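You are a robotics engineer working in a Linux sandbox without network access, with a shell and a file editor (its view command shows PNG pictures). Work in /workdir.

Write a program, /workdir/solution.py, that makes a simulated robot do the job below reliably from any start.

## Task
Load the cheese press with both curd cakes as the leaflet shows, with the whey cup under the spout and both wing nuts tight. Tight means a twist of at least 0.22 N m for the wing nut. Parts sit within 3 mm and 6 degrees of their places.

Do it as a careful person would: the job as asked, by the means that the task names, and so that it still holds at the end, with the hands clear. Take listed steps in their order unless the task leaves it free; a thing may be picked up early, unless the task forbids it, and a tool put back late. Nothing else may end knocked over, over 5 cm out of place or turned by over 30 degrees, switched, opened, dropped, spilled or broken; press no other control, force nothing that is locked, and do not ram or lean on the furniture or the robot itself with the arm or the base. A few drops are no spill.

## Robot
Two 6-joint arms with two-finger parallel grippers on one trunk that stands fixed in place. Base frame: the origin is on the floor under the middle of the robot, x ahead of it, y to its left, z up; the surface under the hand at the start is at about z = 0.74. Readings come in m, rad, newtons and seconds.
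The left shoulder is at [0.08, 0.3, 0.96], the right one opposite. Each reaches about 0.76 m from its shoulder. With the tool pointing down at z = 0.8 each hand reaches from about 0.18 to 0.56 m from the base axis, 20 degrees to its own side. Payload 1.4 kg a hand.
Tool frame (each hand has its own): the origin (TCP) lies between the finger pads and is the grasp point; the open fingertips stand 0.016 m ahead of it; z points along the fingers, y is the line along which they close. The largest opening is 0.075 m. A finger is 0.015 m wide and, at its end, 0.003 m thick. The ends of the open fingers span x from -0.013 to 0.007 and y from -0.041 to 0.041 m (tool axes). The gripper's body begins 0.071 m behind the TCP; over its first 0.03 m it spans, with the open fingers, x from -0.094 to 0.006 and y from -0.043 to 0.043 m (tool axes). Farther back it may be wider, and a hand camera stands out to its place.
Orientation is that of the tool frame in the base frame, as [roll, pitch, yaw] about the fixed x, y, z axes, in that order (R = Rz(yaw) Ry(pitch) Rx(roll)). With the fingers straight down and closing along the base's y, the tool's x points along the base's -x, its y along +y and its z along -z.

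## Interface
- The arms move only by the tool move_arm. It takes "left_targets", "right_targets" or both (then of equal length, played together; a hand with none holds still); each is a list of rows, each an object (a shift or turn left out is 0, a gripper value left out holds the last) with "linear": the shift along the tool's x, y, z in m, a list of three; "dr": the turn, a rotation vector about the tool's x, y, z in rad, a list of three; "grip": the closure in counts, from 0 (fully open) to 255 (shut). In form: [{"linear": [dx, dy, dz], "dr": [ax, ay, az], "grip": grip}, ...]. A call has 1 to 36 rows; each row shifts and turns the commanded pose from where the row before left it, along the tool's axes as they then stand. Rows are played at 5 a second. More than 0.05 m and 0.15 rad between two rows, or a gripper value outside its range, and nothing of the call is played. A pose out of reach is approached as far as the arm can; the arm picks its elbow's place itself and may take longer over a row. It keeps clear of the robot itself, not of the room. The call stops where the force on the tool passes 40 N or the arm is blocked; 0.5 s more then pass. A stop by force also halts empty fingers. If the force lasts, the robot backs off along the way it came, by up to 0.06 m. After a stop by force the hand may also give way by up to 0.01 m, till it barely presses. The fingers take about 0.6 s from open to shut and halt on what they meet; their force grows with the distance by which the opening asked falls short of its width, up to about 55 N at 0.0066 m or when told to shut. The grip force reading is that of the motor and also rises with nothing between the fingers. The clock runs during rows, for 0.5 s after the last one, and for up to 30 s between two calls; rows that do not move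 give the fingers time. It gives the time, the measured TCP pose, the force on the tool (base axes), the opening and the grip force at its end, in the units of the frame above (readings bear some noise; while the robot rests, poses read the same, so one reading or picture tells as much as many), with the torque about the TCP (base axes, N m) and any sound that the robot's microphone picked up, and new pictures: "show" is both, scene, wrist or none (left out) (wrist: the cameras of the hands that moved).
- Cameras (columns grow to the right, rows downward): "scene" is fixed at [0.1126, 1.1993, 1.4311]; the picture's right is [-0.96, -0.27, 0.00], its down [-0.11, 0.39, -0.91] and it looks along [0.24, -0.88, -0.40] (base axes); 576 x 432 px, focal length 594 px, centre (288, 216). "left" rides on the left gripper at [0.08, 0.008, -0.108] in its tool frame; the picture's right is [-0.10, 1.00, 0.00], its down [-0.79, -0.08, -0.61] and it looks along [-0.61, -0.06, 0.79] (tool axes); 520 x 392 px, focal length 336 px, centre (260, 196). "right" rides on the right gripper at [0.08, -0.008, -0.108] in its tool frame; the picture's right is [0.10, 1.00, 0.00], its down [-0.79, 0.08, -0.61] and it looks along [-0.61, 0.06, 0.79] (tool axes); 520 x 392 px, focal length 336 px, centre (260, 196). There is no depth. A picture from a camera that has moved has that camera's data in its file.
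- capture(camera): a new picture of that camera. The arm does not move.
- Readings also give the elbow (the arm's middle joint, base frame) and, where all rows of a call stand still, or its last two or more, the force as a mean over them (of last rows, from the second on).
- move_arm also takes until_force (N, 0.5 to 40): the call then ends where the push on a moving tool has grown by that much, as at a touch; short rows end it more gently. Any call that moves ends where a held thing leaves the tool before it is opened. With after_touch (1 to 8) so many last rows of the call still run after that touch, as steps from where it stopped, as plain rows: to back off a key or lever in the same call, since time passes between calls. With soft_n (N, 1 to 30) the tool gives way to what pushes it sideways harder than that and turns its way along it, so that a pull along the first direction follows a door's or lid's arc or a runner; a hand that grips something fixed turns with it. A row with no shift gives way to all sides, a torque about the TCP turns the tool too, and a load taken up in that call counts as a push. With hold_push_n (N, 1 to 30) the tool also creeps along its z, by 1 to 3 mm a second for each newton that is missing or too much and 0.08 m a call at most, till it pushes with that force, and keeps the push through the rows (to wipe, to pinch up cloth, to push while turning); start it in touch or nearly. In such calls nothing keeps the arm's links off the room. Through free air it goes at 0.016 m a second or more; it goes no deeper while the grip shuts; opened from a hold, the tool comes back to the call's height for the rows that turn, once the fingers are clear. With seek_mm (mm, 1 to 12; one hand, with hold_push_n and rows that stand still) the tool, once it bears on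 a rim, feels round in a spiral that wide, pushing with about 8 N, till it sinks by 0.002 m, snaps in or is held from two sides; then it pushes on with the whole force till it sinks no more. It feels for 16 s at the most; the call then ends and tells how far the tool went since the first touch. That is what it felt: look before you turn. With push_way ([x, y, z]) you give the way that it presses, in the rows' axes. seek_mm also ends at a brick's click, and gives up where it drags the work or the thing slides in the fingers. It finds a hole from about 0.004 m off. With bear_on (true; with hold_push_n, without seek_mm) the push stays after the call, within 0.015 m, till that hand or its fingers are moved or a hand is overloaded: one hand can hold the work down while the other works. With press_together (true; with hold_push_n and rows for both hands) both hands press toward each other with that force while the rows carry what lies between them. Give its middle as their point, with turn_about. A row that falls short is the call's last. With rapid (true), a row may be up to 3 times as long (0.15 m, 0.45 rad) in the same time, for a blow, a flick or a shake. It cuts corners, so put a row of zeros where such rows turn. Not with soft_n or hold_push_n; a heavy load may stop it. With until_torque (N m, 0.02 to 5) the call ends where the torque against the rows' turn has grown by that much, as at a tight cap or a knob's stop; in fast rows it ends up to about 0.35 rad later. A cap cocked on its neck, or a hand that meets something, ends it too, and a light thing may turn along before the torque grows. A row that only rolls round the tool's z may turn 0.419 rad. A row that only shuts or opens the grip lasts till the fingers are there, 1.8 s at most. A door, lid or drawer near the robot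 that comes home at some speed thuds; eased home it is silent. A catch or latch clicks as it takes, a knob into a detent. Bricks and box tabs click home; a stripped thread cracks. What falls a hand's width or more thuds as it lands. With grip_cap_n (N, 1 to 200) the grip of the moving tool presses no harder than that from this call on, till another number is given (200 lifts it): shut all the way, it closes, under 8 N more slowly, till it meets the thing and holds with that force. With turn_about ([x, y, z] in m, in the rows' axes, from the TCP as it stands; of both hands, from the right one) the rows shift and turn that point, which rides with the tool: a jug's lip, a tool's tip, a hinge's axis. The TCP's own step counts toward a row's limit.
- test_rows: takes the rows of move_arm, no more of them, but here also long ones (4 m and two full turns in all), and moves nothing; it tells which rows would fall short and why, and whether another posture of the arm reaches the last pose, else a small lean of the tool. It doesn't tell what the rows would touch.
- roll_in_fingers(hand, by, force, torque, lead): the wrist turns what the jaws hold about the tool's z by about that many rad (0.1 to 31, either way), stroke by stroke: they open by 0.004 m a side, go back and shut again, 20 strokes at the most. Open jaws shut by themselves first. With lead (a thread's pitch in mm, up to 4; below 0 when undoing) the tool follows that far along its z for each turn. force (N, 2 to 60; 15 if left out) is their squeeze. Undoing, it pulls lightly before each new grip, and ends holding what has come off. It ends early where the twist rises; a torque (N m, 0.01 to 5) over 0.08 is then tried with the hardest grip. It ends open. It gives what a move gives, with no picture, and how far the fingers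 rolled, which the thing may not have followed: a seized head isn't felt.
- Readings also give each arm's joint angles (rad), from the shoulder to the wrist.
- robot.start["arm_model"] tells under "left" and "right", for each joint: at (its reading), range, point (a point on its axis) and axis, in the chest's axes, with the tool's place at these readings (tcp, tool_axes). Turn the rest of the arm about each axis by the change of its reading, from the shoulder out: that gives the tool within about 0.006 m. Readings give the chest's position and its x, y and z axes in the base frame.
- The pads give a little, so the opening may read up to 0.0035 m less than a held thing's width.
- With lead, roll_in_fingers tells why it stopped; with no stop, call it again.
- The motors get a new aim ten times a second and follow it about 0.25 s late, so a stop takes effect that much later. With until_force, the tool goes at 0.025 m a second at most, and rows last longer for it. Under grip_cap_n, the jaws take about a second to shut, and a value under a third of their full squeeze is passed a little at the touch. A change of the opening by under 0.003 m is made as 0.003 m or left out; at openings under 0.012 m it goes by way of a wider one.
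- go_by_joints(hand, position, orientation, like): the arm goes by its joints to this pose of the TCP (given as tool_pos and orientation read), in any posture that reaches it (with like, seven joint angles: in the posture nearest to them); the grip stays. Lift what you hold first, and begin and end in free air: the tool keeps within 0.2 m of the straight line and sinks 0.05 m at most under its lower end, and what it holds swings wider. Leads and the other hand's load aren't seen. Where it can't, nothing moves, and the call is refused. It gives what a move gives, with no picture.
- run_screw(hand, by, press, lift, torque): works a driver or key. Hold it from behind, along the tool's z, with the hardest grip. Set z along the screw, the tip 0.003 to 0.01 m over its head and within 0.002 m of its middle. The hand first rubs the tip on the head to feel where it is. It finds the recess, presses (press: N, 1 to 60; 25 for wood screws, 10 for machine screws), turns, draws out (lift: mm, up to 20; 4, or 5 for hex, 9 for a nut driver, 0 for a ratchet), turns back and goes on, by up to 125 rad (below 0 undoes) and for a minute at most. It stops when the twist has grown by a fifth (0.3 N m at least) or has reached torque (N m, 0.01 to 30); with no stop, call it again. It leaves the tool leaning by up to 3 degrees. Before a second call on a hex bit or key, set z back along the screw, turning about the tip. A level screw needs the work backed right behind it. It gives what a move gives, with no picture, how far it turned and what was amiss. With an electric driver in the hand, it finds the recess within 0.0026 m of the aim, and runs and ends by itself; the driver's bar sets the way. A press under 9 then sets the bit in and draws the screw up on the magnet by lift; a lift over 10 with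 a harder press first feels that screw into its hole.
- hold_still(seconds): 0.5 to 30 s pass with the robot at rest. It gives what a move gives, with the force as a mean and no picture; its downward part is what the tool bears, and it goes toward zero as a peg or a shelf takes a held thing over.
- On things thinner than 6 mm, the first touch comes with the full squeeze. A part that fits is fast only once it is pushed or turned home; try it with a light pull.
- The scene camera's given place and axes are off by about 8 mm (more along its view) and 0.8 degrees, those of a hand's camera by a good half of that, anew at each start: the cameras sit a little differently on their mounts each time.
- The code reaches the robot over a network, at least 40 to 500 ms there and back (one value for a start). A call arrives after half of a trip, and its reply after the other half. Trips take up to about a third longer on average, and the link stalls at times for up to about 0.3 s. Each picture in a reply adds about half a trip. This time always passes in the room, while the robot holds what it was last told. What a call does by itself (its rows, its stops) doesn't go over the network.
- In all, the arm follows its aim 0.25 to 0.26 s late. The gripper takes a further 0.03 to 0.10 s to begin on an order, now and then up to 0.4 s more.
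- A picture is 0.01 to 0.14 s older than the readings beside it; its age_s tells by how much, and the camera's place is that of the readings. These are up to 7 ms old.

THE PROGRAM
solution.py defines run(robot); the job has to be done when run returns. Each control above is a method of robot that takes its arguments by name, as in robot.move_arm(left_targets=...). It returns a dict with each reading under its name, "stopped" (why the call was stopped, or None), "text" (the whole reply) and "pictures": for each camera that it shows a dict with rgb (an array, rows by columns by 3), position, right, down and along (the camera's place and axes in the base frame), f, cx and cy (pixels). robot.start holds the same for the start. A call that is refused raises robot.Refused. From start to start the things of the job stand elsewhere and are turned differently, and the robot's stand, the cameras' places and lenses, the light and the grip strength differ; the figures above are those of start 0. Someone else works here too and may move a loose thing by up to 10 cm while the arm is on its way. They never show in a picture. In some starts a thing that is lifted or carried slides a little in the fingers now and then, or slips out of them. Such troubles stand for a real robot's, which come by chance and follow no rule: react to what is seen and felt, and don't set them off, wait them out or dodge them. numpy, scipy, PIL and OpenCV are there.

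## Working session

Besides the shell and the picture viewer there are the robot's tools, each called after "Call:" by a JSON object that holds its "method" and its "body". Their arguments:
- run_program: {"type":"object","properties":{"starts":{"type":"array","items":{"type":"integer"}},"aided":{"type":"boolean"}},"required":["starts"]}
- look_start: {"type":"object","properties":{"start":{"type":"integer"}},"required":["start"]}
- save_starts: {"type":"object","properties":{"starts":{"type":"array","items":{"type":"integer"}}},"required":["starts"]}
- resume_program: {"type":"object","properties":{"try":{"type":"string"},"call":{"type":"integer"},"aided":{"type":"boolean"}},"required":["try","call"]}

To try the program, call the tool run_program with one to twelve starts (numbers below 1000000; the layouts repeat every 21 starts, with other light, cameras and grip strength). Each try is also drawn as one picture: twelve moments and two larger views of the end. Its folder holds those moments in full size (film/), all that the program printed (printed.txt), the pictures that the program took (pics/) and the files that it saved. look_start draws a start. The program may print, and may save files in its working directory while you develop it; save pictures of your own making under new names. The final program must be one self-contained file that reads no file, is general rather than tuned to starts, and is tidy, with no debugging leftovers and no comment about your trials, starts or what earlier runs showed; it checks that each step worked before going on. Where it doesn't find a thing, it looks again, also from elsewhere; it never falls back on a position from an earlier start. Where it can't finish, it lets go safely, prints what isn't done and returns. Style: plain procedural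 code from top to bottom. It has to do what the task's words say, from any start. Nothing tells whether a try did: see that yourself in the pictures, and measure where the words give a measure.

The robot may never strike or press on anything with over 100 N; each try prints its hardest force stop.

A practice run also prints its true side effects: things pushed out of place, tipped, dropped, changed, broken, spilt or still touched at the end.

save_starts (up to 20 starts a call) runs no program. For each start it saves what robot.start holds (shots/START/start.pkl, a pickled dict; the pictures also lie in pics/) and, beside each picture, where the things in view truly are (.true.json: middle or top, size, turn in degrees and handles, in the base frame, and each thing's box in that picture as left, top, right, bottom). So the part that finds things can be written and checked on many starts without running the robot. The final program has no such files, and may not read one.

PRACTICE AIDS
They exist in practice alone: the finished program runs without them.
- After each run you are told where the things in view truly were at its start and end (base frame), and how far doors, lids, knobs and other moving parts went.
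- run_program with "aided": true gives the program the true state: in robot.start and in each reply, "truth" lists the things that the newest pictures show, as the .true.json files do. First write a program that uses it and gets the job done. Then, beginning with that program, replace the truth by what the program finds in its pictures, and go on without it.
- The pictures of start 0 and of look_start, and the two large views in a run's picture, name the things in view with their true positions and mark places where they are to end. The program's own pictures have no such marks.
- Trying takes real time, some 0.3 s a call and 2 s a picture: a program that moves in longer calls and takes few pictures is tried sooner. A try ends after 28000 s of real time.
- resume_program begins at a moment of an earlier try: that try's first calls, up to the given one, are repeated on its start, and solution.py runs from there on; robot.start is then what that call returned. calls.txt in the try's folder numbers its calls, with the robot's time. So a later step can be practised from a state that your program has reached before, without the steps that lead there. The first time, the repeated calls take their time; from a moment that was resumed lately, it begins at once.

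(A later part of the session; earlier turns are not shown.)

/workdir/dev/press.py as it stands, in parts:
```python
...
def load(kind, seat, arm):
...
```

```bash
cd /workdir; cat dev/build.sh dev/t_plan.py; ls shots | tr '\n' ' '; du -sh runs/017_start0 runs/017_start0/*|sort -h | tail -5; grep -h "plan\|DONE" runs/018_start3/trace.txt runs/02[0-3]_start3/trace.txt | cut -c1-170
```

```text
#!/bin/sh
cat /workdir/dev/src/*.py > /workdir/dev/press.py
import sys,pickle,glob; sys.path.insert(0,'/workdir/dev')
from dv import *
def layout(n):
    st=pickle.load(open(f'/workdir/shots/{n}/start.pkl','rb'));init(st)
    for a in world.arms: a.errors[:]=0;a.q=solve_joints(a,around_shoulder(a,*REST))[0][0]
    tr={}
    for f in glob.glob(f'/workdir/shots/{n}/pics/*.true.json'):
        d=json.load(open(f))
        for t in (d if isinstance(d,list) else d.get('things',d)):
            if t['name'] in NAMES: tr[t['name'],tuple(t['centre'])]=t
    world.press=add_thing('press',upright(.59 if n==14 else .537,.05*(n in(2,4,10,18)),TABLE),STANDING)
    for t in tr.values(): add_thing(*true_pose(t),STANDING)
def desc(p,start,goal):
    if not np.isfinite(p.cost): return 'NONE'
    a=start@p.grip;b=goal@upright(0,0,0,p.turn)@p.grip
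    return '%s%.1f l%d h%d>%d'%(p.arm.name[0],p.cost,round(np.degrees(np.arccos(-a[2,2]))),*[round(np.degrees(np.arctan2(x[1,2],x[0,2]))) for x in(a,b)])
if __name__=='__main__':
  for n in map(int,sys.argv[1:]):
    layout(n);pr=world.things[0].pose;out=[];t0=time.time()
    of=lambda k:[t for t in world.things if t.kind==k]
    for kind,places,rise,arm in (('cup',[(CUP_X,0,.0085)],.02,0),('pan',[(0,0,.06)],.02,0),('mould',[(0,-.04,.064),(0,.04,.064)],.03,0),('cake',[(0,.04,.108),(0,-.04,.108)],.04,1),('follower',[(0,.04,.111),(0,-.04,.111)],.035,1)):
        left=of(kind)
        for pl in places:
            goal=pr@frame(pl)
            if not left: out.append(kind+'?');continue
            ps=[(plan_move(world.arms[arm],t,t.pose,goal,rise),t) for t in left];p,t=min(ps,key=lambda x:x[0].cost)
            out.append(kind[:3]+' '+desc(p,t.pose,goal));left=[x for x in left if x is not t];t.pose=shifted(goal,(0,0,-.042*(kind=='cake')))
    print(n,' | '.join(out),round(time.time()-t0),flush=True)
0 1 10 11 12 13 14 15 16 17 18 19 2 20 21 22 23 3 35 4 5 56 6 7 8 9 113M	runs/017_start0
[287 t=520 w=0] plan 3.9004495853922294 [ 0.41 -0.13  1.  ] 1.2
[343 t=604 w=97] DONE bar est [531.7  -2.3 917.8] yaw 90.0 tilt 0.8 | true [537.  -1. 917.] yaw 90.0 tilt 0
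[345 t=616 w=0] plan 1.5012689406973467 0.044
[354 t=630 w=16] plan 2.125202856484906 0.044
[375 t=665 w=55] DONE nut est [ 484.2 -330.1  750.9] yaw 179.8 tilt 0.8 | true [ 489. -329.  751.] yaw 180.0 tilt 0
[388 t=687 w=75] DONE nut est [ 486.6 -330.   777.8] yaw -179.8 tilt 1.3 | true [ 489. -329.  777.] yaw 180.0 tilt 0
[345 t=616 w=3] plan nut 1.3230590544069978 0.044 [ 35. -60.]
[354 t=634 w=19] plan nut 1.3661739176547845 0.044 [ 40. -60.]
[383 t=686 w=67] DONE nut est [ 533.9 -101.   943. ] yaw -60.1 tilt 0.4 | true [ 538. -100.  943.] yaw -61.0 tilt 0
[384 t=690 w=70] plan nut 2.219378976049319 0.044 [15.  0.]
[403 t=728 w=105] plan nut 1.2815325706636096 0.044 [35. 60.]
[441 t=788 w=168] DONE nut est [532.6  98.8 944.2] yaw 60.4 tilt 0.1 | true [538. 100. 944.] yaw 60.0 tilt 0
```

```bash
cd /workdir; python3 -c "
import json,glob
for n in range(21):
    T={}
    for f in glob.glob(f'shots/{n}/pics/*.true.json'):
        d=json.load(open(f))
        for t in (d if isinstance(d,list) else d.get('things',d)): T[t['name'],tuple(t['centre'])]=t
    L=[t for t in T.values() if 'leaflet' in t['name']]
    O=[t for t in T.values() if 'leaflet' not in t['name']]
    print(n,[(t['centre'],t['size'],t['yaw']) for t in L],'maxx',max((t['centre'][0],t['centre'][1],t['name']) for t in O), 'miny',min(abs(t['centre'][1]) for t in O),len(O))
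"
```

```text
0 [] maxx (0.605, 0.403, 'whey cup') miny 0.178 12
1 [] maxx (0.627, 0.311, 'whey pan') miny 0.185 12
2 [] maxx (0.643, -0.194, 'wooden follower') miny 0.088 12
3 [] maxx (0.638, -0.464, 'wing nut') miny 0.18 12
4 [([0.745, -0.075, 0.873], [0.42, 0.193, 0.265], -99.0)] maxx (0.646, 0.304, 'whey pan') miny 0.126 12
5 [([0.786, 0.131, 0.873], [0.42, 0.193, 0.265], -96.0)] maxx (0.64, -0.225, 'wooden follower') miny 0.139 12
6 [] maxx (0.644, -0.198, 'wooden follower') miny 0.198 12
7 [([0.742, -0.06, 0.873], [0.42, 0.193, 0.265], -96.0)] maxx (0.645, 0.305, 'whey pan') miny 0.172 12
8 [([0.75, 0.022, 0.873], [0.42, 0.193, 0.265], -88.0)] maxx (0.627, -0.396, 'pressure bar') miny 0.204 12
9 [([0.733, -0.09, 0.873], [0.42, 0.193, 0.265], -85.0)] maxx (0.682, 0.249, 'whey pan') miny 0.15 12
10 [([0.772, 0.158, 0.873], [0.42, 0.193, 0.265], -85.0)] maxx (0.682, -0.261, 'wooden follower') miny 0.125 12
11 [] maxx (0.622, -0.152, 'wooden follower') miny 0.122 12
12 [([0.736, -0.125, 0.873], [0.42, 0.193, 0.265], -99.0)] maxx (0.592, 0.277, 'whey pan') miny 0.125 12
13 [([0.764, -0.045, 0.873], [0.42, 0.193, 0.265], -86.0)] maxx (0.656, 0.293, 'whey pan') miny 0.18 12
14 [] maxx (0.677, -0.227, 'wooden follower') miny 0.188 12
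15 [] maxx (0.609, -0.507, 'wing nut') miny 0.144 12
16 [] maxx (0.633, -0.238, 'wooden follower') miny 0.195 11
17 [] maxx (0.605, -0.237, 'wooden follower') miny 0.133 12
18 [([0.798, 0.176, 0.873], [0.42, 0.193, 0.265], -76.0)] maxx (0.597, -0.17, 'wooden follower') miny 0.124 12
19 [] maxx (0.654, -0.233, 'wooden follower') miny 0.171 12
20 [([0.725, -0.068, 0.873], [0.42, 0.193, 0.265], -90.0)] maxx (0.593, 0.294, 'whey pan') miny 0.175 12
```

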